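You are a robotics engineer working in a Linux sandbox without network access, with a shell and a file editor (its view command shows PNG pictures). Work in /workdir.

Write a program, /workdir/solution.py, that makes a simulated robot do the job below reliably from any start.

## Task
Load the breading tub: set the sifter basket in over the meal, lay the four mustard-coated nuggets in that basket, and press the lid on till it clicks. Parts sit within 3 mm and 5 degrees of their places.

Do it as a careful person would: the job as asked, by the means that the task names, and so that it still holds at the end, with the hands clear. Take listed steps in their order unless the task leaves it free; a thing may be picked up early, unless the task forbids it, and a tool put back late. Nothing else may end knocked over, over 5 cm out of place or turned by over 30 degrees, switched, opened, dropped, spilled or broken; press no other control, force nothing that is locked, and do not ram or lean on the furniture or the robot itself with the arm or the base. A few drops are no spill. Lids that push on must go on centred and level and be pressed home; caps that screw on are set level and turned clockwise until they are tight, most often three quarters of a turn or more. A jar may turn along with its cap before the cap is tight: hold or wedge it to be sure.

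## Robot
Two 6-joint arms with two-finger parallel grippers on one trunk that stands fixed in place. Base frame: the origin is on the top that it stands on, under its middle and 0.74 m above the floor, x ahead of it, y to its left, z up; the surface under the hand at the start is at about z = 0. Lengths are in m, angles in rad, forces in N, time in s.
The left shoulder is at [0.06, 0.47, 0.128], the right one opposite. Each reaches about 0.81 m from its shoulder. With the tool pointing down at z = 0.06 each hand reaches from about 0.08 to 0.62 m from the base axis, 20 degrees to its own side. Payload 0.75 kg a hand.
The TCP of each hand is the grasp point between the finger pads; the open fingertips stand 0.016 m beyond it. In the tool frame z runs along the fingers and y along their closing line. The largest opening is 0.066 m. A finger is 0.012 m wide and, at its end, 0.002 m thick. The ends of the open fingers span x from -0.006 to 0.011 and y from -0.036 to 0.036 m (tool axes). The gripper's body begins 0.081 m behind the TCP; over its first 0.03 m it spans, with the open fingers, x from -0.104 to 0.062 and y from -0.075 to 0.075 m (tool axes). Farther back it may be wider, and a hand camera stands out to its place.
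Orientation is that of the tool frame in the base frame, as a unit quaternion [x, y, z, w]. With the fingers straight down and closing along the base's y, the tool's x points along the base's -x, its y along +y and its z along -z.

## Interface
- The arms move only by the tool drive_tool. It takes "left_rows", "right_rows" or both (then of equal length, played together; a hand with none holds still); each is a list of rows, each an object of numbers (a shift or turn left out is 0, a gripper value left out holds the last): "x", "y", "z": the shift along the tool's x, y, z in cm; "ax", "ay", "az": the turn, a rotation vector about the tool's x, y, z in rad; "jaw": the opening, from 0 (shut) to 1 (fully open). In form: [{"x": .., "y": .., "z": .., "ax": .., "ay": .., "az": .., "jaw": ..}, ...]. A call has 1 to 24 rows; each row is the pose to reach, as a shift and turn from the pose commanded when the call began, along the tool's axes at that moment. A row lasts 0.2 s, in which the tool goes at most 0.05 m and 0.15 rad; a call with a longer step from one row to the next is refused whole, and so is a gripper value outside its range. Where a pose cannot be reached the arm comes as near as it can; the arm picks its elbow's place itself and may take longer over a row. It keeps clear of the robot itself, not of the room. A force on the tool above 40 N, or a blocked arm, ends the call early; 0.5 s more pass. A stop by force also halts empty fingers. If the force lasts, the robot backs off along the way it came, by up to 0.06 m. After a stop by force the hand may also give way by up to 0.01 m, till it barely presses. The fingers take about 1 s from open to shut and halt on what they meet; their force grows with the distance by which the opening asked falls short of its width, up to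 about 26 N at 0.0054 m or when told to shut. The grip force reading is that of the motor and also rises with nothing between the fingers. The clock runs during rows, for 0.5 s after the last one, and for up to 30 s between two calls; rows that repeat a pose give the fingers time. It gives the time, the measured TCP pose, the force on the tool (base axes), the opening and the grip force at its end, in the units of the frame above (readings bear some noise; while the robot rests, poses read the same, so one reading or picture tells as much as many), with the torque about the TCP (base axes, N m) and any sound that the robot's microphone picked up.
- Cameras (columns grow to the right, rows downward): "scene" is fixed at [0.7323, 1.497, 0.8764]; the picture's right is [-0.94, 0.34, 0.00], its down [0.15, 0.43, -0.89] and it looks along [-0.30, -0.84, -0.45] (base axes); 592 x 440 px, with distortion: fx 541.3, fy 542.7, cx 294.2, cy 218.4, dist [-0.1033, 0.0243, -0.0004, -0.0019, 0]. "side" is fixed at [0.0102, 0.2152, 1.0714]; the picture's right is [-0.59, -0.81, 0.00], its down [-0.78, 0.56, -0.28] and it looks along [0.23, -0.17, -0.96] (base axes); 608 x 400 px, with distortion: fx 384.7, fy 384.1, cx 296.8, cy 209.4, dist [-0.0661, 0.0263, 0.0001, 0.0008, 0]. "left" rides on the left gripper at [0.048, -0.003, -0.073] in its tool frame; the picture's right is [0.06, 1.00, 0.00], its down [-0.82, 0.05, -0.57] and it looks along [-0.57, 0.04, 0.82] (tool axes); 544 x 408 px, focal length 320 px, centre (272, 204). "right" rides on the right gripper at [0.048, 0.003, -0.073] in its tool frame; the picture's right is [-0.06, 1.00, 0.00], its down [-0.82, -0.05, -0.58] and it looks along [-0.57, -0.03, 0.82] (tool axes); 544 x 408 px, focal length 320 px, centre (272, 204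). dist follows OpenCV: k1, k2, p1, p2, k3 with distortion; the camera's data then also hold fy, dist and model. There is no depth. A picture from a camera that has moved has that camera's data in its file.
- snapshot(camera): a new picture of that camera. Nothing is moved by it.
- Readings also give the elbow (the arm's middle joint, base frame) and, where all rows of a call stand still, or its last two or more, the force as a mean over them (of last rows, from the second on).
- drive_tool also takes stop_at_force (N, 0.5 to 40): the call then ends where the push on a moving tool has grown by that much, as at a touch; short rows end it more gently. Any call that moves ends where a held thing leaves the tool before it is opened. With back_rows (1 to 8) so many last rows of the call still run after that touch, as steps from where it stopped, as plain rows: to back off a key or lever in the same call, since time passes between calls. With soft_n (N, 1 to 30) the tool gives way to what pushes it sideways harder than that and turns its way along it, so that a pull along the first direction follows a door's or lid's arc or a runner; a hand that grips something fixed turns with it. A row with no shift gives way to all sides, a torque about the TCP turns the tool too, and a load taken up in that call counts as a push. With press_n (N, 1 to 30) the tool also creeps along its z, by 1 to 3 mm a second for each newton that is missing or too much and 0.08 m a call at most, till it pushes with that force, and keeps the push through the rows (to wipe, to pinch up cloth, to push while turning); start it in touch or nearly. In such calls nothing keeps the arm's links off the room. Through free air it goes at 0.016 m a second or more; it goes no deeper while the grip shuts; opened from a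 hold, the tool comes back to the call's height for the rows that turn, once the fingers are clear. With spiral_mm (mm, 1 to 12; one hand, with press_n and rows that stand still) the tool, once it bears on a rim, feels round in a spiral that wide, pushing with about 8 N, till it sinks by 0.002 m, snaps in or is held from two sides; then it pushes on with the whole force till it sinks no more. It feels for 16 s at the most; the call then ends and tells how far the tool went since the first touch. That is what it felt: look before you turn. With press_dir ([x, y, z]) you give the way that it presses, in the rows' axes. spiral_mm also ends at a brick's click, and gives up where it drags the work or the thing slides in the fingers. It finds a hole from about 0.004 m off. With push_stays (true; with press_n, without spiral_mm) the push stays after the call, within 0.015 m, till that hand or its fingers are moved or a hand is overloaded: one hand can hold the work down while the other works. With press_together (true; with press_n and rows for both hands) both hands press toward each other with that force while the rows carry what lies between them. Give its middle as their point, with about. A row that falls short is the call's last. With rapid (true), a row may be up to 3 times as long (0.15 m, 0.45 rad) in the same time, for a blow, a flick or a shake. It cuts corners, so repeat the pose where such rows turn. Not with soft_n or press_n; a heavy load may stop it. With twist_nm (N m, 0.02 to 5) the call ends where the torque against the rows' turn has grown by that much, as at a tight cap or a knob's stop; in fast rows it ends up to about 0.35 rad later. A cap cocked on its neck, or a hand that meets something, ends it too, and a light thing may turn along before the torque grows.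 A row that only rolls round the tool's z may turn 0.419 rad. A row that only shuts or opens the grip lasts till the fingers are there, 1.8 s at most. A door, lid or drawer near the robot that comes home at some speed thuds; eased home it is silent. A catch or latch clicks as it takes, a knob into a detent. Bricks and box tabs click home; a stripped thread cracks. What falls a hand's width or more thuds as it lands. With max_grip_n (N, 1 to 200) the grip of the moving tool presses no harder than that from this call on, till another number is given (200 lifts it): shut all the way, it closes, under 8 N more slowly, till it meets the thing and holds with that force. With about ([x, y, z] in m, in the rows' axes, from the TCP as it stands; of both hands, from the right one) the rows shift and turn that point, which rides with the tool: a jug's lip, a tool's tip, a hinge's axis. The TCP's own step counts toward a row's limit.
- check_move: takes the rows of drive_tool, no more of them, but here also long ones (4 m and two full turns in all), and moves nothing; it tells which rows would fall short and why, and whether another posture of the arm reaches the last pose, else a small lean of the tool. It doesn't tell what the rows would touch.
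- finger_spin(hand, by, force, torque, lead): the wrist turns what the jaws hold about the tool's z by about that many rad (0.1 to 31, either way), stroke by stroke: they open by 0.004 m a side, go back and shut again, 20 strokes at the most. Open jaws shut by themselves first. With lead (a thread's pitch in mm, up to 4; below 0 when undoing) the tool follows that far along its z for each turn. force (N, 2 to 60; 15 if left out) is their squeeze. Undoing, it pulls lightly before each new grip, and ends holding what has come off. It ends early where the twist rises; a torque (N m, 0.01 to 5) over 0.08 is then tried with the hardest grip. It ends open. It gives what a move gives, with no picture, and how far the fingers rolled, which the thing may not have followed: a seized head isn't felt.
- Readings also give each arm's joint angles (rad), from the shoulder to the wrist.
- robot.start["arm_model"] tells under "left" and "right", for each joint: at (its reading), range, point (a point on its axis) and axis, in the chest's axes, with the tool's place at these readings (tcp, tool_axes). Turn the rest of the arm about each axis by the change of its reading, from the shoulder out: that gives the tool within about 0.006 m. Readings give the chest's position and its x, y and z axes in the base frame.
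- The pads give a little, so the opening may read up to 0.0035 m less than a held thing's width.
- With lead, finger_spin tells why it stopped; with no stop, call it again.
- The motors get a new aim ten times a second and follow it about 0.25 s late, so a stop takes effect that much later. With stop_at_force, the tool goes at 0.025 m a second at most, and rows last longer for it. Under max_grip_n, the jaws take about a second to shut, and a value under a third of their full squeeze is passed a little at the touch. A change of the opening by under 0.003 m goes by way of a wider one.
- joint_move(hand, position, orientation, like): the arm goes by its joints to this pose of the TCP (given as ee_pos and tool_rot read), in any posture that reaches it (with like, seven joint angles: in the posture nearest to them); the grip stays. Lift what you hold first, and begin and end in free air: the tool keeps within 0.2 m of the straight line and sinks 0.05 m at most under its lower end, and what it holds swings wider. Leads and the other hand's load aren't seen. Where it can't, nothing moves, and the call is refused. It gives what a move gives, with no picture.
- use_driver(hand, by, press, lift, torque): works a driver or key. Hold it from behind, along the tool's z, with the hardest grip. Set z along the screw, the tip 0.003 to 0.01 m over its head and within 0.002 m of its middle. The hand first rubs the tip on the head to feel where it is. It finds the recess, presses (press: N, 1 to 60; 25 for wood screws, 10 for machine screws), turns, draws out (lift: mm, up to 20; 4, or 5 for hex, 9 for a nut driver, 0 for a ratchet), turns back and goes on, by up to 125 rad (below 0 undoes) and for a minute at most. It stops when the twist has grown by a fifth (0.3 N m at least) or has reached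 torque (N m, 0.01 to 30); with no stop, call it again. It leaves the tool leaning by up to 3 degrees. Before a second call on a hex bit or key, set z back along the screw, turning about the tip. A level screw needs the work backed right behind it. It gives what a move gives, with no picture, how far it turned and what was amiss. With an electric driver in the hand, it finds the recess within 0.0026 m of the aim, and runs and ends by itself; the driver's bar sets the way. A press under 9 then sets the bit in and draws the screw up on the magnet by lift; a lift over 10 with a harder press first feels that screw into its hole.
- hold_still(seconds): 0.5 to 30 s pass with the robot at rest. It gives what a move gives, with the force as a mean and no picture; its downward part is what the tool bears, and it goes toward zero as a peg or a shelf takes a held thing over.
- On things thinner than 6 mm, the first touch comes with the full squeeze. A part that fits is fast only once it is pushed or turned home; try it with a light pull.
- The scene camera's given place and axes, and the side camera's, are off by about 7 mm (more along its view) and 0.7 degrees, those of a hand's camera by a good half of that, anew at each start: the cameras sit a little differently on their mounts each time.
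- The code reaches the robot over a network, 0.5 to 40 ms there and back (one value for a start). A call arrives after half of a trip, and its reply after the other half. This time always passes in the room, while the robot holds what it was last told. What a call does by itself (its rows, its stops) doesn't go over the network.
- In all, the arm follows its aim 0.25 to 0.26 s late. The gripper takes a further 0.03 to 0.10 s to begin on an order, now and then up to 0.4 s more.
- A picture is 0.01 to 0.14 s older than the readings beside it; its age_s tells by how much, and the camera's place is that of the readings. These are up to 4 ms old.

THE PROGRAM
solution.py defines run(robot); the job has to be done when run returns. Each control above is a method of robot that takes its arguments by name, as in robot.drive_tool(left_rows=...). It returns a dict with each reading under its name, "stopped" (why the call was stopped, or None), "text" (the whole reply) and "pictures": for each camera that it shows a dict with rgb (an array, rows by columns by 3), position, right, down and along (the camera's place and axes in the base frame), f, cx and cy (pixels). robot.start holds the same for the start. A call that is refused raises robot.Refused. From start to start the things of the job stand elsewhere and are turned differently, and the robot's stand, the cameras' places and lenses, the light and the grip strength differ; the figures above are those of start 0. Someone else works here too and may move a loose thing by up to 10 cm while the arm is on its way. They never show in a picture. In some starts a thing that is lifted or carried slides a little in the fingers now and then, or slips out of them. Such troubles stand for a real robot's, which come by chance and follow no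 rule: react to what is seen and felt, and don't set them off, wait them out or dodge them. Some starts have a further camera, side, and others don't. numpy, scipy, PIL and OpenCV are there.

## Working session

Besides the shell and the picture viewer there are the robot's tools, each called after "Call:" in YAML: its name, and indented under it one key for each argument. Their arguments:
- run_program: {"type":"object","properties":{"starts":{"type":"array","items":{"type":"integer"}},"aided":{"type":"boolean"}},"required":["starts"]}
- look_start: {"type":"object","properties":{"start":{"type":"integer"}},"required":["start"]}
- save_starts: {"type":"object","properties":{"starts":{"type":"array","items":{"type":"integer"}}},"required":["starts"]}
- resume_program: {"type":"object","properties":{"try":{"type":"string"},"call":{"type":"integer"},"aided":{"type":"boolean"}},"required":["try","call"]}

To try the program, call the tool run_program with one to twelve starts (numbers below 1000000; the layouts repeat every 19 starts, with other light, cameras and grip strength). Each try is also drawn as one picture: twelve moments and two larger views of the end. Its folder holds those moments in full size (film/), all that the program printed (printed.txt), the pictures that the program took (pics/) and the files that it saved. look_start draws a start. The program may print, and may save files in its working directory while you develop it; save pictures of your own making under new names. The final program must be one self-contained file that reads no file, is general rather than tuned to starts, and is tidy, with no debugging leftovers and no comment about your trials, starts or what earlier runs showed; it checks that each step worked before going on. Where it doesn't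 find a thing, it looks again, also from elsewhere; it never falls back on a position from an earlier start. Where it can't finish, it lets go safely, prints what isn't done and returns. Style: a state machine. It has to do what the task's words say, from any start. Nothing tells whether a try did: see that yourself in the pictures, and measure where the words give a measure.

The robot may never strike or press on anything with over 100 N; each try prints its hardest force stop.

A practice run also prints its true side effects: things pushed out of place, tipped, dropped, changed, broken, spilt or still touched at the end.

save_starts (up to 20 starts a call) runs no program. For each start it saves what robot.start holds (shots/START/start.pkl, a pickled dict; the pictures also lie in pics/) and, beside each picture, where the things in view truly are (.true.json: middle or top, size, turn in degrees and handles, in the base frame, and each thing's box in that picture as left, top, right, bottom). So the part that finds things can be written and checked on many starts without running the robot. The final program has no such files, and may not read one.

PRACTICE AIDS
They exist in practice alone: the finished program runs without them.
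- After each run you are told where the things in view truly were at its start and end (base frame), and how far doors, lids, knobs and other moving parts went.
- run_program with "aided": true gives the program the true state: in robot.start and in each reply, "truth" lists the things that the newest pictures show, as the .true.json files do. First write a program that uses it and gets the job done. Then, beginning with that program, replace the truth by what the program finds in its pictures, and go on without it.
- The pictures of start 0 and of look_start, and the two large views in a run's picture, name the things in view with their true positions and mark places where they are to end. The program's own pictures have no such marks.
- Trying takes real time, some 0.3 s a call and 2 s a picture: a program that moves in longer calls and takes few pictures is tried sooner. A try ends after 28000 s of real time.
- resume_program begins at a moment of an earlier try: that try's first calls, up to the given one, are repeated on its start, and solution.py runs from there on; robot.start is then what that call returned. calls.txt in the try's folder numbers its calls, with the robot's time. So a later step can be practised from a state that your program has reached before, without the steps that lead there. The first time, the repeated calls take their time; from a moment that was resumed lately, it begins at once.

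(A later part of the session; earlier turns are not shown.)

```bash
cd /workdir && sed -n 420,740p src/50_job.py
```

```text
            arm.drive(list(np.linspace(arm.aim, resting, 7)[1:]))
        if not self.rig.clicked:
            raise Setback("the lid didn't click")
        self.let_go(OPENING)
        return State.ASSESS

    # ------------------------------------------------------------ states: nuggets

    def look_over_dish(self):
        """Find the dish from high above, where all its rim shows, and note the nuggets round it."""
        for _ in range(3):
            last = self.dish and self.dish.foot
            for picture, near, _ in itertools.islice(self.search(DISH, last, 0.37), 5):
                self.note_loose(self.nuggets_outside(picture, near, 0.27))
                dish = find_dish(picture, near, 0.16)
                if dish:
                    self.dish = dish
                    break
            if self.dish is None or last is not None and apart(last, self.dish.foot) < 0.03:
                return

    def next_nugget(self):
        """Look at a loose nugget from close above; returns it and its neighbours, or nothing."""
        pictures = self.survey(sorted(LOOKOUTS, key=self.surveys.__getitem__))
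        while True:
            while not self.loose:
                picture, near, half = next(pictures, (None, None, None))
                if picture is None:
                    return []
                self.surveys[tuple(near[:2])] += 1
                self.note_loose(self.nuggets_outside(picture, near, half))
            last = self.loose.pop(0).foot
            picture = self.view(self.free_arms(last), at_height(last, 0.0), 0.26, self.swing)
            nuggets = self.nuggets_outside(picture, last, 0.13) if picture else []
            if nuggets:
                nuggets.sort(key=lambda nugget: apart(nugget.foot, last))
                self.dish = self.dish and refit_dish(picture, self.dish, nuggets[0].foot)
                for nugget in nuggets:
                    nugget.foot[2] = DISH_FLOOR if self.dish and beyond_rim(nugget.foot, self.dish) < 0 else 0.0
                self.note_loose(nuggets)
                return nuggets

    def choose_grasp(self, nugget, others):
        """The cheapest grasp that an arm can make, by preference an arm that also reaches the tub."""
        choices = []
        for arm in self.rig.arms:
            if apart(arm.shoulder, nugget.foot) < 0.7:
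                extra = max(apart(arm.shoulder, self.tub.foot) - 0.57, 0) * 400
                for way in nugget_grasps(arm, nugget, self.room_round(arm, nugget, others)):
                    way.cost += extra + 6 * sum(way.resembles(failed) for failed in self.missed)
                    choices.append((arm, way))
        refused = -np.inf         # the most room from the robot that has proved too little
        for arm, way in sorted(choices, key=lambda choice: choice[1].cost):
            poses = [(way.back(0.12), way.frame), (way.back(-0.004), way.frame)]
            if way.clearance < -0.008 or not all(arm.reaches(*pose, 0.02) for pose in poses):
                continue
            margin = off_robot(way.position + hand_points(OPENING)[20:] @ way.frame.T, arm).min()
            if margin > 0.04 or margin > refused + 0.001 and arm.allows(poses):
                return arm, way
            refused = max(refused, margin)
        raise Setback("no hand finds room round a nugget")

    def take_nugget(self):
        if not (self.loose and self.dish and apart(self.loose[0].foot, self.dish.foot) > 0.3):
            self.look_over_dish()
        nuggets = self.next_nugget()
        self.table_bare = not nuggets
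        if self.table_bare:
            return State.ASSESS if self.basket_full else State.GIVE_UP
        self.loose.append(self.loose.pop(0))      # its turn comes last, should this try fail
        self.grasp_nugget(*nuggets)
        nugget = self.loose.pop()
        if self.load:
            return State.LAY_NUGGET
        self.loose.insert(0, nugget)
        return State.TAKE_NUGGET

    def take_leaning_nugget(self):
        """Take up a nugget that leans on the basket's side or post, to lay it flat."""
        self.laid.sort(key=overhang, reverse=True)
        foot = at_height(self.parts[BASKET].foot, BASKET.seat)
        nuggets = [Spot(foot + nugget.foot, nugget.heading, nugget.score) for nugget in self.laid]
        beyond = max(apart(nuggets[0].foot, foot) - 0.058, 0.0)   # it stands higher, so it looks farther out
        nuggets[0].foot += 0.005 * UP - beyond * level(bearing(self.laid[0].foot))
        self.grasp_nugget(*nuggets)
        if not self.load:
            return State.ASSESS
        self.laid.pop(0)
        self.delivered -= 1
        return State.LAY_NUGGET

    def grasp_nugget(self, nugget, *others):
        """Take a nugget across; where there is no room for that, only slide it to where there is."""
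        arm, grasp = self.choose_grasp(nugget, others)
        self.missed.append(grasp)
        self.park(self.rig.other(arm))
        self.travel(arm, grasp.back(0.12), grasp.frame)
        seen, position, frame = self.close_in(arm, nugget, grasp)
        if arm.lower(position, frame) > 0.009:
            raise Setback("the fingers met something on their way round the nugget")
        end_to_end = abs(grasp.frame[:, 1] @ level(nugget.heading)) > 0.7
        arm.grip(0, max_grip_n=4 if end_to_end else 12)
        if not (0.045 < arm.width < 0.063 if end_to_end else 0.017 < arm.width < 0.045):
            raise Setback("the fingers missed the nugget")
        if end_to_end:
            return self.slide_clear(arm, nugget, grasp, others)
        self.missed.pop()
        heading = heading_and_lean(frame)[0]
        heading += np.pi * (abs(wrap(seen.heading - heading)) > np.pi / 2)
        middle = frame.T @ (seen.foot + NUGGET.height * UP - arm.position) * [1, 0, 1]
        self.load = Load(arm, NUGGET, middle, frame.T @ turn(UP * heading), arm.width, seen.foot)

    @staticmethod
    def close_in(arm, nugget, grasp):
        """Come down on a nugget in two looks; returns it and the grasp's pose, corrected by what they show."""
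        seen = None
        for distance, opening in ((0.048, None), (0.028, grasp.opening)):
            found = find_nuggets(arm.look(), (seen or nugget).foot, 0.014 if seen else 0.03,
                                 seen and seen.heading, smears=nugget.foot[2] == DISH_FLOOR)
            turned = wrap(2 * (found[0].heading - nugget.heading)) / 2 if found else np.inf
            if abs(turned) > 0.3:
                raise Setback("the nugget isn't where it was")
            drift = np.clip(0.65 * (found[0].foot - seen.foot), -0.005, 0.005) if seen else 0.0
            seen = Spot(found[0].foot + drift, found[0].heading, found[0].score)
            position, frame = seen.foot + turn(UP * turned) @ (grasp.position - nugget.foot), turn(UP * turned) @ grasp.frame
            arm.move(position - distance * frame[:, 2], frame, speed=0.08, jaw=opening, within=opening and 0.0012)
        return seen, position, frame

    def slide_clear(self, arm, nugget, grasp, others):
        """A nugget held end to end would slip out if lifted: slide it to where it can be taken across."""
        hand = grasp.position + hand_points(OPENING) @ grasp.frame.T
        for shift in roomier_shifts(nugget, hand, self.room_round(arm, nugget, others)):
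            goal = arm.position + shift
            if abs(goal[1]) < 0.57 and arm.reaches(goal, arm.frame) and arm.allows([(goal, arm.frame)]):
                nugget.foot = nugget.foot + shift
                arm.move(goal + 0.001 * UP, speed=0.04)
                break
        arm.grip(OPENING)
        self.rise(arm)

    def look_past_nugget(self):
        """A picture with the held nugget left out; notes whether that has slid in the fingers.

        Mustard behind the nugget can pass for a slide, so the least one counts while its texture stays."""
        load, arm = self.load, self.load.arm
        if not load.held:
            raise Setback("the nugget has slipped out")
        picture = arm.look()
        own = picture.seen_from(load.place, arm.frame @ load.axes)
        found = find_nuggets(own, -NUGGET.height * UP, 0.02, heading=0.0, smears=False)
        before, texture = min(load.slides, key=abs, default=0.0), picture.between_fingers()
        if load.slides and np.corrcoef(texture, load.texture)[0, 1] < 0.45:
            load.slides = []
        load.slides.append(before + found[0].foot[0] if found else 0.0)
        slide = np.array([min(load.slides, key=abs) - before, 0.0, 0.0])
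        load.middle, load.texture = load.middle + load.axes @ slide * [1, 0, 1], texture
        own.hide(slide + np.r_[NUGGET.points(20, -0.004) + 0.006 * UP, NUGGET.points(20, -0.002) - 0.002 * UP])
        return picture

    def choose_place(self, quarters, headings):
        arm, basket = self.load.arm, self.parts[BASKET]
        ways = nugget_places((self.load.middle, self.load.axes), min(arm.width + 0.011, OPENING), arm.azimuth(basket.foot),
                             quarters, headings, self.laid, (self.tub.foot - basket.foot) @ basket.frame)
        foot = at_height(basket.foot, BASKET.seat)
        for way in ways:
            if way.cost < 60 and all(arm.reaches(foot + way.position + rise * UP, way.frame, 0.018) for rise in (0, 0.07)):
                return way
        return None

    def lay_nugget(self):
        arm = self.load.arm
        self.rise(arm)
        self.look_past_nugget()
        quarters = free_quarters(self.laid, arm.azimuth(self.tub.foot) + np.pi / 4)
        place = self.choose_place(quarters, np.arange(24) * np.pi / 12)
        if place is None:
            return State.HAND_OVER
        self.park(self.rig.other(arm))
        expected = self.parts[BASKET]
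        self.travel(arm, arm.nearest(at_height(expected.foot, BASKET.seat) + overlook(place), place.frame), place.frame)
        for rise, find in ((0.053, find_round), (0.0, follow_round)):
            basket = find(self.look_past_nugget(), BASKET, expected)
            if basket is None or apart(basket.foot, expected.foot) > 0.035:
                self.find_tub()
                raise Setback("the basket isn't where it was")
            self.parts[BASKET], self.tub = basket, Pose(basket.up(-BASKET.seat), basket.axis)
            middle = place.position + place.frame @ self.load.middle
            heading = bearing(place.frame @ self.load.axes[:, 0])
            place = self.choose_place([quarters[np.abs(wrap(quarters - bearing(middle))).argmin()]], [heading]) or place
            foot = arm.position + (basket.foot - arm.position) @ basket.frame   # the tilt seen is the hand's own
            position, frame = foot + place.position, basket.frame @ place.frame
            if rise:
                arm.move(arm.nearest(position + rise * UP, frame), frame, speed=0.08)
                expected = Pose(arm.position + basket.frame @ (foot - arm.position), basket.axis)
        if arm.lower(position, frame) > 0.026:
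            raise Setback("the nugget met something on its way into the basket")
        self.delivered += 1
        self.let_go(place.opening)
        return State.ASSESS

    # ------------------------------------------------------------ states: when things go otherwise

    def note_below(self):
        """Expect the load on the table under the hand."""
        kind, foot = self.load.kind, at_height(self.load.place, 0.0)
        if kind is NUGGET:
            self.note_loose([Spot(foot, 0.0, 1.0)])
            self.delivered += apart(foot, self.tub.foot) < RIM_INNER
        else:
            self.parts[kind] = Pose(foot)
            self.inside.discard(kind)

    def free_patch(self, toward, within):
        """The patch of the table for the load that is nearest to lying within a distance of a point;
        returns it and the hand's pose there."""
        load, arm, patches = self.load, self.load.arm, []
        radius, height = (0.06, NUGGET.height) if load.kind is NUGGET else (load.kind.radius, 0.0)
        room = self.room(arm, np.zeros(3), self.loose)
        for x, y in itertools.product(np.arange(0.12, 0.46, 0.02), np.arange(-0.5, 0.5, 0.02)):
            patch = np.array([x, y, 0.0])
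            clear = min(room(patch + 0.005 * UP), beyond_rim(patch, self.dish) if self.dish else 1.0) - radius
            patches.append((max(apart(patch, toward) - within, 0) - 8 * min(clear, 0.025), patch))
        for _, patch in sorted(patches, key=lambda patch: patch[0]):
            frame = load.level_frame(arm.azimuth(patch))
            position = patch + height * UP - frame @ load.middle
            if arm.reaches(position, frame, 0.02) and arm.reaches(at_height(position, CARRY_Z), frame):
                return patch, position, frame
        raise Setback("there is no room to put the load down")

    def put_down(self, toward, within=0.0):
        """Set the load on a patch of the table that has been seen to be free."""
        arm, seen = self.load.arm, self.load.origin
        for _ in range(4):
            patch, position, frame = self.free_patch(toward, within)
            picture = apart(patch, seen) > 0.03 and self.view(self.free_arms(patch), patch, 0.37)
            if not picture:
                break
            self.note_loose(self.nuggets_outside(picture, patch, 0.2))
            seen = patch
        self.park(self.rig.other(arm))
        self.travel(arm, position + 0.045 * UP, frame)
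        arm.lower(position, frame)
        self.note_below()
        self.let_go(min(arm.width + 0.02, OPENING))

    def hand_over(self):
        """This hand doesn't reach the tub: leave the load where the other one can take it."""
        self.put_down(self.rig.other(self.load.arm).shoulder, 0.5)
        return State.ASSESS

    def put_back(self):
        """The load sits badly in the fingers: leave it, to be taken afresh."""
        self.put_down(self.load.origin)
        return State.ASSESS

    def recover(self):
        """Get both hands into free air, then go on with the load if it is still held."""
        self.rig.call("hold_still", seconds=1.0)
        if self.load and not self.load.held:
            self.note_below()
            self.load = None
        for arm in self.rig.arms:
            loaded = self.load and self.load.arm is arm
            if loaded and self.load.kind in self.inside:
                self.let_go(self.load.width + 0.016)
            elif not loaded and arm.width < OPENING - 0.002:
                arm.grip(min(arm.width + 0.012, OPENING))
            self.rise(arm)
            arm.reset_aim()
            if not (self.load and self.load.arm is arm):
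                arm.grip(OPENING)
        if self.load is None:
            return State.ASSESS
        self.load.setbacks += 1
        if self.load.setbacks % 3 == 0:
            return State.PUT_BACK
        return {NUGGET: State.LAY_NUGGET, BASKET: State.SET_BASKET, LID: State.SET_LID}[self.load.kind]

    def give_up(self):
        if self.load and self.load.held:
            self.put_down(self.load.origin)
        return State.WITHDRAW

    def withdraw(self):
        for arm in self.rig.arms:
            self.park(arm)
        return State.END

    def undone(self):
        steps = (("set the basket in the tub", BASKET in self.inside),
                 (f"lay {NUGGETS - len(self.laid)} more nugget(s) in it", self.basket_full),
                 ("press the lid on", self.rig.clicked))
        return [step for step, done in steps if not done]


def run(robot):
    job = Job(robot)
    while job.state is not State.END:
        job.visits[job.state] += 1
        if job.visits[job.state] > (60 if job.state in (State.ASSESS, State.RECOVER) else 24):
            job.state = State.GIVE_UP
        try:
            job.state = getattr(job, job.state.name.lower())()
        except Setback as setback:
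            print(f"{job.state.name}: {setback}")
            job.setbacks[job.state] += 1
            if job.state not in (State.GIVE_UP, State.WITHDRAW):
                job.state = State.RECOVER
            elif job.setbacks[job.state] > 2:
                job.state = State.END
    if job.undone():
        print("Not done:", "; ".join(job.undone()))
```

```bash
cd /workdir && cat src/30_vision.py src/35_food.py
```

```text
# ---------------------------------------------------------------- pictures

TIP_CORNERS = np.array([[0.0075, -1, 0.0155], [-0.0022, -1, 0.0155],
                        [0.0075, 1, 0.0155], [-0.0022, 1, 0.0155]])   # y in half openings


def disc(radius):
    return cv2.getStructuringElement(cv2.MORPH_ELLIPSE, (2 * radius + 1,) * 2)


class Picture:
    """A hand camera's picture, placed where the arm's readings say that it was taken."""

    def __init__(self, shot, mount=np.zeros(3)):
        self.rgb = np.ascontiguousarray(shot["rgb"])
        self.axes = Rotation.from_matrix([shot["right"], shot["down"], shot["along"]]).as_matrix()
        self.eye = shot["position"] + mount @ self.axes
        self.focal, self.middle = shot["f"], np.array([shot["cx"], shot["cy"]]) - 0.5
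        red, green, blue = np.log(self.rgb.astype(np.float32) + 12).transpose(2, 0, 1)
        light = (red + green + blue) / 3
        self.maps = {"light": light, "white": np.minimum(red, blue), "red": red - green,
                     "grey": blue - red, "pink": red - 1.5 * green + 0.5 * blue + 0.25 * light}
        yellow = ((green - blue > 0.62) & (red > green - 0.05) & (red - green < 0.6)).astype(np.uint8)
        dark = cv2.GaussianBlur(self.rgb, (0, 0), 0.7).max(2) < 62
        self.dark = cv2.morphologyEx(dark.astype(np.uint8), cv2.MORPH_OPEN, np.ones((5, 5)))
        labels, _ = ndimage.label(self.dark)
        border = np.r_[labels[150:, 0], labels[150:, -1], labels[-1]]
        robot = np.isin(labels, border[border > 0]).astype(np.uint8)
        self.open = np.pad(1 - cv2.dilate(robot, disc(3))[3:-3, 3:-3], 3)
        mustard = cv2.morphologyEx(cv2.morphologyEx(yellow, cv2.MORPH_OPEN, disc(2)), cv2.MORPH_CLOSE, disc(7))
        self.clear = self.open & ~cv2.dilate(mustard, disc(4))

    def seen_from(self, origin, frame):
        """The same picture, placed in other axes."""
        picture = copy.copy(self)
        picture.eye, picture.axes = (self.eye - origin) @ frame, self.axes @ frame
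        return picture

    def project(self, points):
        seen = (points - self.eye) @ self.axes.T
        return seen[..., :2] / np.maximum(seen[..., 2:], 1e-3) * self.focal + self.middle

    def slopes(self, points, normals):
        """Pixels by which each point's image moves along its normal for a shift of the point."""
        seen = (points - self.eye) @ self.axes.T
        depth = -(normals * seen[:, :2]).sum(1) / seen[:, 2]
        return np.c_[normals, depth] * (self.focal / seen[:, 2:]) @ self.axes

    def on_plane(self, pixels, z):
        rays = np.insert((np.asarray(pixels, float) - self.middle) / self.focal, 2, 1.0, axis=-1) @ self.axes
        return self.eye + rays * (z - self.eye[2]) / np.minimum(rays[..., 2:], -1e-3)

    @staticmethod
    def sample(image, pixels):
        flat = np.clip(pixels, -9, 9999).astype(np.float32).reshape(len(pixels), -1, 2)
        values = cv2.remap(image, flat, None, cv2.INTER_LINEAR, borderMode=cv2.BORDER_REPLICATE)
        return values.reshape(pixels.shape[:-1] + image.shape[2:])

    def shows(self, pixels, mustard=False):
        return self.sample(self.open if mustard else self.clear, pixels) > 0

    def hide(self, points):
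        """Leave out of round fits what lies behind the hull of these points."""
        cv2.fillConvexPoly(self.clear, cv2.convexHull(np.int32(self.project(points))), 0)

    def between_fingers(self):
        """The tints in the patch that a held nugget covers."""
        return cv2.GaussianBlur(self.maps["grey"], (0, 0), 2)[120:200, 244:300].ravel()

    def plan_view(self, centre, half, cell):
        """A level grid round centre: its points and their pixels."""
        steps = np.arange(-half, half + cell / 2, cell)
        grid = centre + np.stack([*np.meshgrid(steps, steps), np.zeros((len(steps),) * 2)], -1)
        return grid, self.project(grid)


def camera_offset(picture, tcp, frame, opening):
    """How far the camera sits off its given place, from the corners of the open fingertips."""
    labels, _ = ndimage.label(picture.dark)
    seen = []
    for sign, patch in ((1, labels[200:260, :120]), (-1, labels[200:260, -120:])):
        if not patch.any():
            return None
        rows, columns = np.nonzero(labels[:215] == np.bincount(patch[patch > 0]).argmax())
        for score in (0.6 * sign * columns - rows, sign * columns + 0.1 * rows):
            seen.append([columns[score.argmax()], rows[score.argmax()]])
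    corners = tcp + TIP_CORNERS * [1, opening / 2, 1] @ frame.T
    shift = np.zeros(3)
    for _ in range(4):
        miss = (seen - picture.project(corners + shift)).ravel()
        slopes = picture.slopes(np.repeat(corners + shift, 2, 0), np.tile(np.eye(2), (4, 1)))
        shift += np.linalg.lstsq(slopes, miss, rcond=None)[0]
    return -picture.axes @ shift if np.abs(miss).max() < 5 and norm(shift) < 0.02 else None


# ---------------------------------------------------------------- round parts

@dataclass(frozen=True)
class Ring:
    """A circular edge of a part: the named map falls (sign 1) or rises on the way outward."""
    radius: float
    height: float
    map: str
    sign: int = 1
    span: tuple = (-99.0, 99.0)   # outward slopes of the line of sight at which it is an edge
    fine: bool = False       # used only once the fit is close
    under: tuple = ()        # radius and height of an opening that it is seen through


@dataclass(frozen=True)
class Shape:
    name: str
    rings: tuple
    radius: float
    height: float
    grip_height: float = 0.0
    knob: float = 0.0        # the knob's diameter
    seat: float = 0.0        # height of its foot in the loaded tub
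    sure: float = 0.72       # a score that only a right fit reaches


@dataclass
class Pose:
    """A round part: the middle of its foot and its axis; score is the share of edges found."""
    foot: np.ndarray
    axis: np.ndarray = field(default_factory=UP.copy)
    score: float = 0.0
    count: int = 0

    def up(self, height):
        return self.foot + height * self.axis

    @property
    def frame(self):
        return aligning(UP, self.axis)

    @property
    def tilt(self):
        return angle_between(self.axis, UP)


FINE_REACHES = (5, 3.5, 2.5, 2, 1.5)      # pixels searched across the edges, round by round
FAR, NEAR = (-99.0, 0.0), (0.0, 99.0)
RIM_Z, RIM_INNER, RIM_OUTER = 0.092, 0.0875, 0.0905
RIM = (Ring(0.0905, RIM_Z, "grey", 1, FAR), Ring(0.0875, 0.0917, "grey", -1, NEAR),
       Ring(0.0876, 0.0915, "grey", -1, (-0.9, 0.0), fine=True))
FOOT = Ring(0.0764, 0.0025, "grey", 1, (0.4, 99.0))
MEAL = Ring(0.0756, 0.0224, "pink", under=(0.0775, 0.037))
TUB = Shape("tub", (MEAL, *RIM, FOOT), RIM_OUTER, RIM_Z)
GRID = tuple(Ring(0.02876 + 0.00938 * i + edge, 0.0039, "white", sign, fine=True, under=(0.0775, 0.028))
             for i in range(5) for edge, sign in ((0.0, 1), (0.0046, -1)))
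BASKET_RIM = (Ring(0.0821, 0.0279, "white", 1, FAR), Ring(0.0781, 0.0276, "white", -1))
BASKET = Shape("basket", (*BASKET_RIM, Ring(0.0821, 0.0015, "white", 1, NEAR), *GRID),
               0.0825, 0.048, grip_height=0.042, knob=0.023, seat=0.038)
LID = Shape("lid", (Ring(0.0948, 0.012, "red", 1, FAR), Ring(0.0946, -0.0015, "red", 1, NEAR),
                    Ring(0.0949, 0.0098, "light", 1, (0.25, 99.0), fine=True)),
            0.0975, 0.04, grip_height=0.033, knob=0.032, seat=0.085, sure=0.92)


def ring_edges(picture, pose, ring, reach):
    """Search across a ring. Returns its points in the part's axes, their normals in the picture,
    the edge pixels, and which of them are real edges."""
    angles = np.linspace(0, 2 * np.pi, 120 if ring.radius > 0.072 else 45, endpoint=False)
    outward = np.c_[np.cos(angles), np.sin(angles), 0 * angles]
    local = outward * ring.radius + UP * ring.height
    swing = pose.frame
    to_eye = (picture.eye - pose.foot) @ swing - local
    slope = (to_eye * outward).sum(1) / np.maximum(to_eye[:, 2], 0.01)
    keep = (ring.span[0] < slope) & (slope <= ring.span[1])
    if ring.under:
        passing = local + to_eye * (ring.under[1] - ring.height) / np.maximum(to_eye[:, 2:], 1e-4)
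        keep &= np.hypot(passing[:, 0], passing[:, 1]) < ring.under[0]
    tangents = np.cross(UP, outward)
    points = pose.foot + local @ swing.T
    pixels = picture.project(points)
    keep &= picture.shows(pixels) & ((points - picture.eye) @ picture.axes[2] > 0.02)
    if not keep.any():
        return np.zeros((0, 3)), np.zeros((0, 2)), np.zeros((0, 2)), np.zeros(0, bool)
    local, points, pixels = local[keep], points[keep], pixels[keep]
    along = picture.project(points + 1e-4 * tangents[keep] @ swing.T) - pixels
    along /= np.linalg.norm(along, axis=1, keepdims=True)
    normals = along[:, ::-1] * [1, -1]
    normals *= np.sign((picture.slopes(points, normals) * (outward[keep] @ swing.T)).sum(1))[:, None]
    steps = np.arange(-reach - 1, reach + 1.1, 0.5)
    comb = (pixels[:, None, None] + steps[:, None, None] * normals[:, None, None]
            + np.arange(-2, 3)[:, None] * along[:, None, None])
    profile = picture.sample(picture.maps[ring.map], comb).mean(2)
    fall = ndimage.gaussian_filter1d(ring.sign * (profile[:, :-2] - profile[:, 2:]), 1.0, axis=1)
    best = fall[:, 1:-1].argmax(1) + 1
    before, peak, after = (fall[np.arange(len(best)), best + i] for i in (-1, 0, 1))
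    offset = steps[best + 1] + 0.25 * (before - after) / np.minimum(before - 2 * peak + after, -1e-6)
    real = (peak >= before) & (peak >= after) & (peak > 0.012)
    return local, normals, pixels + offset[:, None] * normals, real


def fit_rings(picture, rings, guess, reaches, slack=(0.1, 0.03, 0.15)):
    """Fit a round part to its edges; slack is how far it may lie from guess: aside, up, tilted."""
    pose = Pose(guess.foot.copy(), guess.axis.copy())
    stiffness = 1 / np.array(slack)[[0, 0, 1, 2, 2]] ** 2
    for reach in reaches:
        used = [ring for ring in rings if reach <= 2.5 or not ring.fine]
        found = [ring_edges(picture, pose, ring, reach) for ring in used]
        local, normals, edges, real = (np.concatenate(part) for part in zip(*found))
        if real.sum() < 15:
            return Pose(pose.foot, pose.axis)
        for scale in np.maximum(reach / np.array([2, 3, 4, 6, 8]), 0.35):
            arms = local @ pose.frame.T
            miss = ((edges - picture.project(pose.foot + arms)) * normals).sum(1)
            slopes = picture.slopes(pose.foot + arms, normals)
            jacobian = np.c_[slopes, np.cross(arms, slopes)[:, :2]]
            weights = real / (1 + (miss / scale) ** 2) ** 1.5
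            back = np.r_[guess.foot - pose.foot, np.cross(pose.axis, guess.axis)[:2]]
            step = np.linalg.solve(jacobian.T * weights @ jacobian + np.diag(stiffness),
                                   jacobian.T @ (weights * miss) + stiffness * back)
            pose.foot, pose.axis = pose.foot + step[:3], turn([*step[3:], 0]) @ pose.axis
    pose.count = int((real & (np.abs(miss) < 0.9)).sum())
    pose.score = pose.count / len(real)
    return pose


def centre_votes(picture, name, centre, half, cell, order, profile):
    """Peaks (vote, point) near centre of how well the edges of a map, seen from above, point to there.

    Order 1 asks for a rise toward the point, order 4 for rings and spokes round it; profile weighs
    the edges by their distance."""
    grid, pixels = picture.plan_view(centre, half + 0.11, cell)
    shown = ndimage.binary_erosion(picture.shows(pixels), iterations=2)
    rows, columns = np.gradient(cv2.GaussianBlur(picture.sample(picture.maps[name], pixels), (0, 0), 1.0))
    size = np.hypot(rows, columns)
    edges = np.exp(1j * order * np.arctan2(rows, columns)) * shown * size / (size + 0.012 * order)
    x, y = np.meshgrid(*[np.arange(-int(0.108 / cell), int(0.108 / cell) + 1) * cell] * 2)
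    kernel = profile(np.hypot(x, y)) * np.exp(-1j * order * np.arctan2(y, x))
    votes = signal.fftconvolve(edges, kernel / np.abs(kernel).sum(), "same").real
    votes[radius_from(grid, centre) > half] = 0
    peaks = (votes == ndimage.maximum_filter(votes, int(0.033 / cell))) & (votes > 0.06 / order)
    return list(zip(votes[peaks], grid[peaks]))


def strongest(peaks, count):
    return [point for _, point in sorted(peaks, key=lambda peak: -peak[0])[:count]]


def looks_like(picture, shape, pose):
    """Whether the colour inside the fitted outline suits the part."""
    points = pose.up(shape.rings[0].height) + np.array(
        [level(a) * r for a in np.linspace(0, 6.2, 40) for r in (0.03, 0.045, 0.055, 0.065)]) @ pose.frame.T
    pixels = picture.project(points)
    pixels = pixels[picture.shows(pixels)]
    if len(pixels) < 20:
        return False
    colours = np.log(picture.sample(picture.rgb, pixels) + 12.0)
    if shape is BASKET:
        brightest = colours[np.argsort(-colours[:, 2])[:len(colours) // 5]]
        return np.ptp(np.median(brightest, 0)) < 0.3 and colours[:, 2].std() > 0.1
    redness, yellowness = -np.diff(colours).T
    if shape is LID:
        return np.percentile(redness, 85) > 0.6
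    return -0.03 < np.median(redness) < 0.5 and np.median(yellowness) < 0.4


def bell(radius, width):
    return lambda r: np.exp(-((r - radius) / width) ** 2)


def seen_at(picture, near, point, height):
    """The pose that has point this high on its axis. A rise from near is put down to the camera's tilt."""
    ahead = at_height(point - picture.eye, 0.0)
    slope = (point - near.up(height))[2] * ahead / (ahead @ ahead + 0.08**2)
    axis = unit(near.axis - slope)
    return Pose(point - height * axis, axis)


def basket_guesses(picture, near, half):
    """Rough poses of the basket, from where its grid and then its white rim point to, at several heights."""
    floor, rim = GRID[0].height, BASKET.rings[0].height
    peaks = centre_votes(picture, "white", near.up(floor), half, 0.001, 4, lambda r: 1.0 * (abs(r - 0.045) < 0.025))
    for point, rise in itertools.product(strongest(peaks, 2), (0, -10, 10, -20, 20, -32, 32)):
        guess = seen_at(picture, near, picture.on_plane(picture.project(point), point[2] + rise / 1000), floor)
        yield fit_rings(picture, BASKET_RIM, guess, (11, 8, 5), (0.03, 0.015, 0.04))
        yield guess
    peaks = []
    for rise in np.arange(-4, 5) * 0.007:
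        peaks += centre_votes(picture, "white", near.up(rim + rise), half, 0.0014, 1,
                              lambda r: bell(0.083, 0.002)(r) - bell(0.078, 0.002)(r))
    for point in strongest(peaks, 5):
        yield fit_rings(picture, BASKET_RIM, seen_at(picture, near, point, rim), (11, 8, 5), (0.03, 0.015, 0.04))


def disc_guesses(picture, shape, near, half):
    """Rough fits of a part that shows as a disc of its own colour."""
    ring, peaks = shape.rings[0], []
    for rise in (0.0, 0.014, -0.014, 0.028, -0.028):
        peaks += centre_votes(picture, ring.map, near.up(ring.height + rise), half, 0.003, 1, bell(ring.radius, 0.005))
    for point in [near.up(ring.height)] + strongest(peaks, 6):
        guess = seen_at(picture, near, point, ring.height)
        for reaches in ((8, 6), (20, 14, 10)):
            pose = fit_rings(picture, shape.rings, guess, reaches, (0.1, 0.015, 0.03))
            yield fit_rings(picture, shape.rings, pose, (7, 5), (0.1, 0.03, 0.05))


def find_round(picture, shape, near, half=0.05):
    """The best fit of a shape within half of a pose, or None."""
    best = None
    guesses = (basket_guesses(picture, near, half + 0.02) if shape is BASKET
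               else disc_guesses(picture, shape, near, half + 0.02))
    for guess in itertools.chain([near], guesses):
        pose = fit_rings(picture, shape.rings, guess, FINE_REACHES)
        if (pose.score > 0.55 and pose.count > 40 and pose.tilt < 0.6 and -0.04 < pose.foot[2] < 0.2
                and looks_like(picture, shape, pose) and (best is None or pose.count > best.count)):
            best = pose
            if best.score > shape.sure:
                break
    return best


def follow_round(picture, shape, expected):
    """The pose of a part that may hardly show but is expected within a few millimetres, or None."""
    fits = [fit_rings(picture, shape.rings, Pose(expected.foot + offset, expected.axis), (9, *FINE_REACHES),
                      (0.003, 0.0003, 0.003)) for offset in (0.0, *(0.003 * level(a) for a in range(6)))]
    best = max(fits, key=lambda pose: pose.count)
    return best if best.score > 0.36 and best.count > 30 else None


def tub_round(picture, part, seat):
    """The tub's pose from its rim and foot, given a part that sits in it."""
    guess = Pose(part.up(-seat), part.axis)
    tub = fit_rings(picture, (*RIM, FOOT), guess, (6, 4, 2.5, 2, 1.5), (0.01, 0.002, 0.01))
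    return tub if tub.score > 0.4 and tub.count > 40 else None


# ---------------------------------------------------------------- nuggets and their dish

@dataclass(frozen=True)
class Outline:
    """A flat thing seen from above: a tapered superellipse at a height over its foot."""
    half_length: float
    half_width: float
    power: float
    taper: float
    height: float

    def points(self, count=60, grow=0.0):
        angles = np.linspace(0, 2 * np.pi, count, endpoint=False)
        circle = np.array([np.cos(angles), np.sin(angles)])
        x, y = circle / np.linalg.norm(circle, self.power, axis=0)
        return np.c_[x * (self.half_length + grow), y * (self.half_width * (1 - self.taper * x) + grow), 0 * x]

    def stencil(self, heading, cell, grow):
        size = int((np.hypot(self.half_length, self.half_width) + 0.008) / cell)
        corners = (self.points(grow=grow) @ turn(UP * heading).T)[:, :2] / cell + size
        blank = np.zeros((2 * size + 1,) * 2, np.uint8)
        return cv2.fillPoly(blank, [np.int32(corners * 16)], 255, cv2.LINE_AA, 4).astype(np.float32)

    def band(self, heading, cell, inner, outer):
        """Weights that sum to one over a band along the outline."""
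        weights = self.stencil(heading, cell, outer) - self.stencil(heading, cell, inner)
        return weights / weights.sum()


@dataclass
class Spot:
    """Where a flat thing lies, and how well its outline matched."""
    foot: np.ndarray
    heading: float
    score: float


NUGGET = Outline(0.0287, 0.0163, 3.4, 0.22, 0.0105)
DISH = Outline(0.1025, 0.1025, 10.0, 0.0, 0.028)


def best_spots(grid, responses, headings, threshold, spacing):
    """The peaks of a stack of responses, one for each heading, best first."""
    best = responses.max(0)
    peaks = np.argwhere((best == ndimage.maximum_filter(best, spacing)) & (best > threshold))
    spots = [Spot(grid[r, c], headings[responses[:, r, c].argmax()], best[r, c]) for r, c in peaks]
    return sorted(spots, key=lambda spot: -spot.score)


def nugget_cues(colours, shown, cell):
    """From a plan view: where mustard coat shows, and the light and shade that flat smears lack.

    Nuggets hold less blue than the table. The smears in the dish hold none, but hardly show in red."""
    red, green, blue = colours.transpose(2, 0, 1)
    blueness = blue / (green + 1)
    blueness /= np.median(np.r_[blueness[shown & (blueness > 0.6) & (blueness < 0.85)], 0.72])
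    warm = shown & (red > 1.05 * green) & (red < 1.9 * green) & (green > 35)
    coat = warm * np.interp(blueness, [0.12, 0.26, 0.6, 0.95], [0, 1, 1, 0])
    glare = cv2.morphologyEx(np.uint8(colours.min(2) > 215), cv2.MORPH_OPEN, disc(2))
    valid = np.float32(shown & (cv2.dilate(glare, disc(2)) == 0))
    layers = np.dstack([np.log(red + 8), np.minimum(blueness, 1.1), valid]) * valid[..., None]
    blurred = cv2.GaussianBlur(layers, (0, 0), 0.006 / cell)
    shade, tint, _ = ((layers - blurred / (blurred[..., 2:] + 1e-4)) * valid[..., None]).transpose(2, 0, 1)
    fringe = (cv2.dilate(np.uint8(warm & (blueness < 0.15)), disc(int(0.005 / cell))) > 0) & (np.abs(tint) > 0.15)
    stain = np.median(np.r_[shade[fringe] / tint[fringe], [-0.04] * 50])
    return np.float32(coat), np.float32(np.clip((shade - stain * tint) / 0.1, -1, 1))


def find_nuggets(picture, centre, half, heading=None, smears=True):
    """The nuggets within half of centre, which lies on what they rest on; best match first."""
    cell, turns = (0.001, 72) if half < 0.15 else (0.0015, 24)
    headings = np.linspace(-np.pi, np.pi, turns, endpoint=False)
    if heading is not None:
        headings = heading + np.linspace(-0.12, 0.12, 5)
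    grid, pixels = picture.plan_view(centre + NUGGET.height * UP, half + 0.04, cell)
    colours = picture.sample(cv2.GaussianBlur(picture.rgb, (0, 0), 0.7).astype(np.float32), pixels)
    coat, relief = nugget_cues(colours, picture.shows(pixels, True), cell)
    core = disc(int(0.0135 / cell))
    likely = (cv2.filter2D(coat, -1, core / core.sum()) > 0.35) & (np.abs(grid - centre)[..., :2].max(-1) < half)
    cue, edge = (relief + 0.6 * coat, -0.001) if smears else (1.4 * cv2.morphologyEx(coat, cv2.MORPH_CLOSE, disc(2)), 0.001)
    kernels = [NUGGET.band(turned, cell, -0.014, edge - 0.001) - NUGGET.band(turned, cell, edge, edge + 0.0035)
               for turned in headings]
    responses = np.array([likely * cv2.filter2D(cue, -1, kernel) for kernel in kernels])
    spots = []
    for spot in best_spots(grid - NUGGET.height * UP, responses, headings, 0.55, int(0.04 / cell)):
        if all(apart(spot.foot, other.foot) > 0.028 for other in spots):
            spots.append(spot)
    return spots


def dish_matches(picture, centre, half, headings, focus=None):
    """How well the dark line of the glass dish's rim shows, for each heading and each place round centre."""
    cell = 0.0015
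    grid, pixels = picture.plan_view(at_height(centre, DISH.height), half + 0.125, cell)
    shade = picture.sample(cv2.GaussianBlur(np.log(picture.rgb[..., 0] + np.float32(8)), (0, 0), 0.6), pixels)
    line = np.minimum(cv2.morphologyEx(shade, cv2.MORPH_BLACKHAT, disc(3)) / 0.2, 1)
    line *= ndimage.binary_erosion(picture.shows(pixels), iterations=2)
    if focus is not None:
        line *= np.interp(radius_from(grid, focus), [0.06, 0.12], [2.5, 1])
    kernels = [2 * DISH.band(turned, cell, -0.0025, 0.0025) - 2 * DISH.band(turned, cell, -0.008, 0.008)
               for turned in headings]
    responses = np.array([cv2.filter2D(line, -1, kernel, borderType=cv2.BORDER_CONSTANT) for kernel in kernels])
    return grid - DISH.height * UP, responses


def find_dish(picture, centre, half):
    """The dish in a picture that shows most of its rim, or None."""
    headings = np.arange(-0.78, 0.78, 0.03)
    spots = best_spots(*dish_matches(picture, centre, half, headings), headings, 0.3, 9)
    return spots[0] if spots else None


def refit_dish(picture, dish, focus):
    """The known dish in this picture, which may show little of it, fitted best near focus."""
    turns = np.arange(-4, 5) * 0.02
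    grid, responses = dish_matches(picture, dish.foot, 0.025, dish.heading + turns, focus)
    responses -= 150 * radius_from(grid, dish.foot) ** 2 + 5 * turns[:, None, None] ** 2
    return best_spots(grid, responses, dish.heading + turns, -1.0, 9)[0]
```

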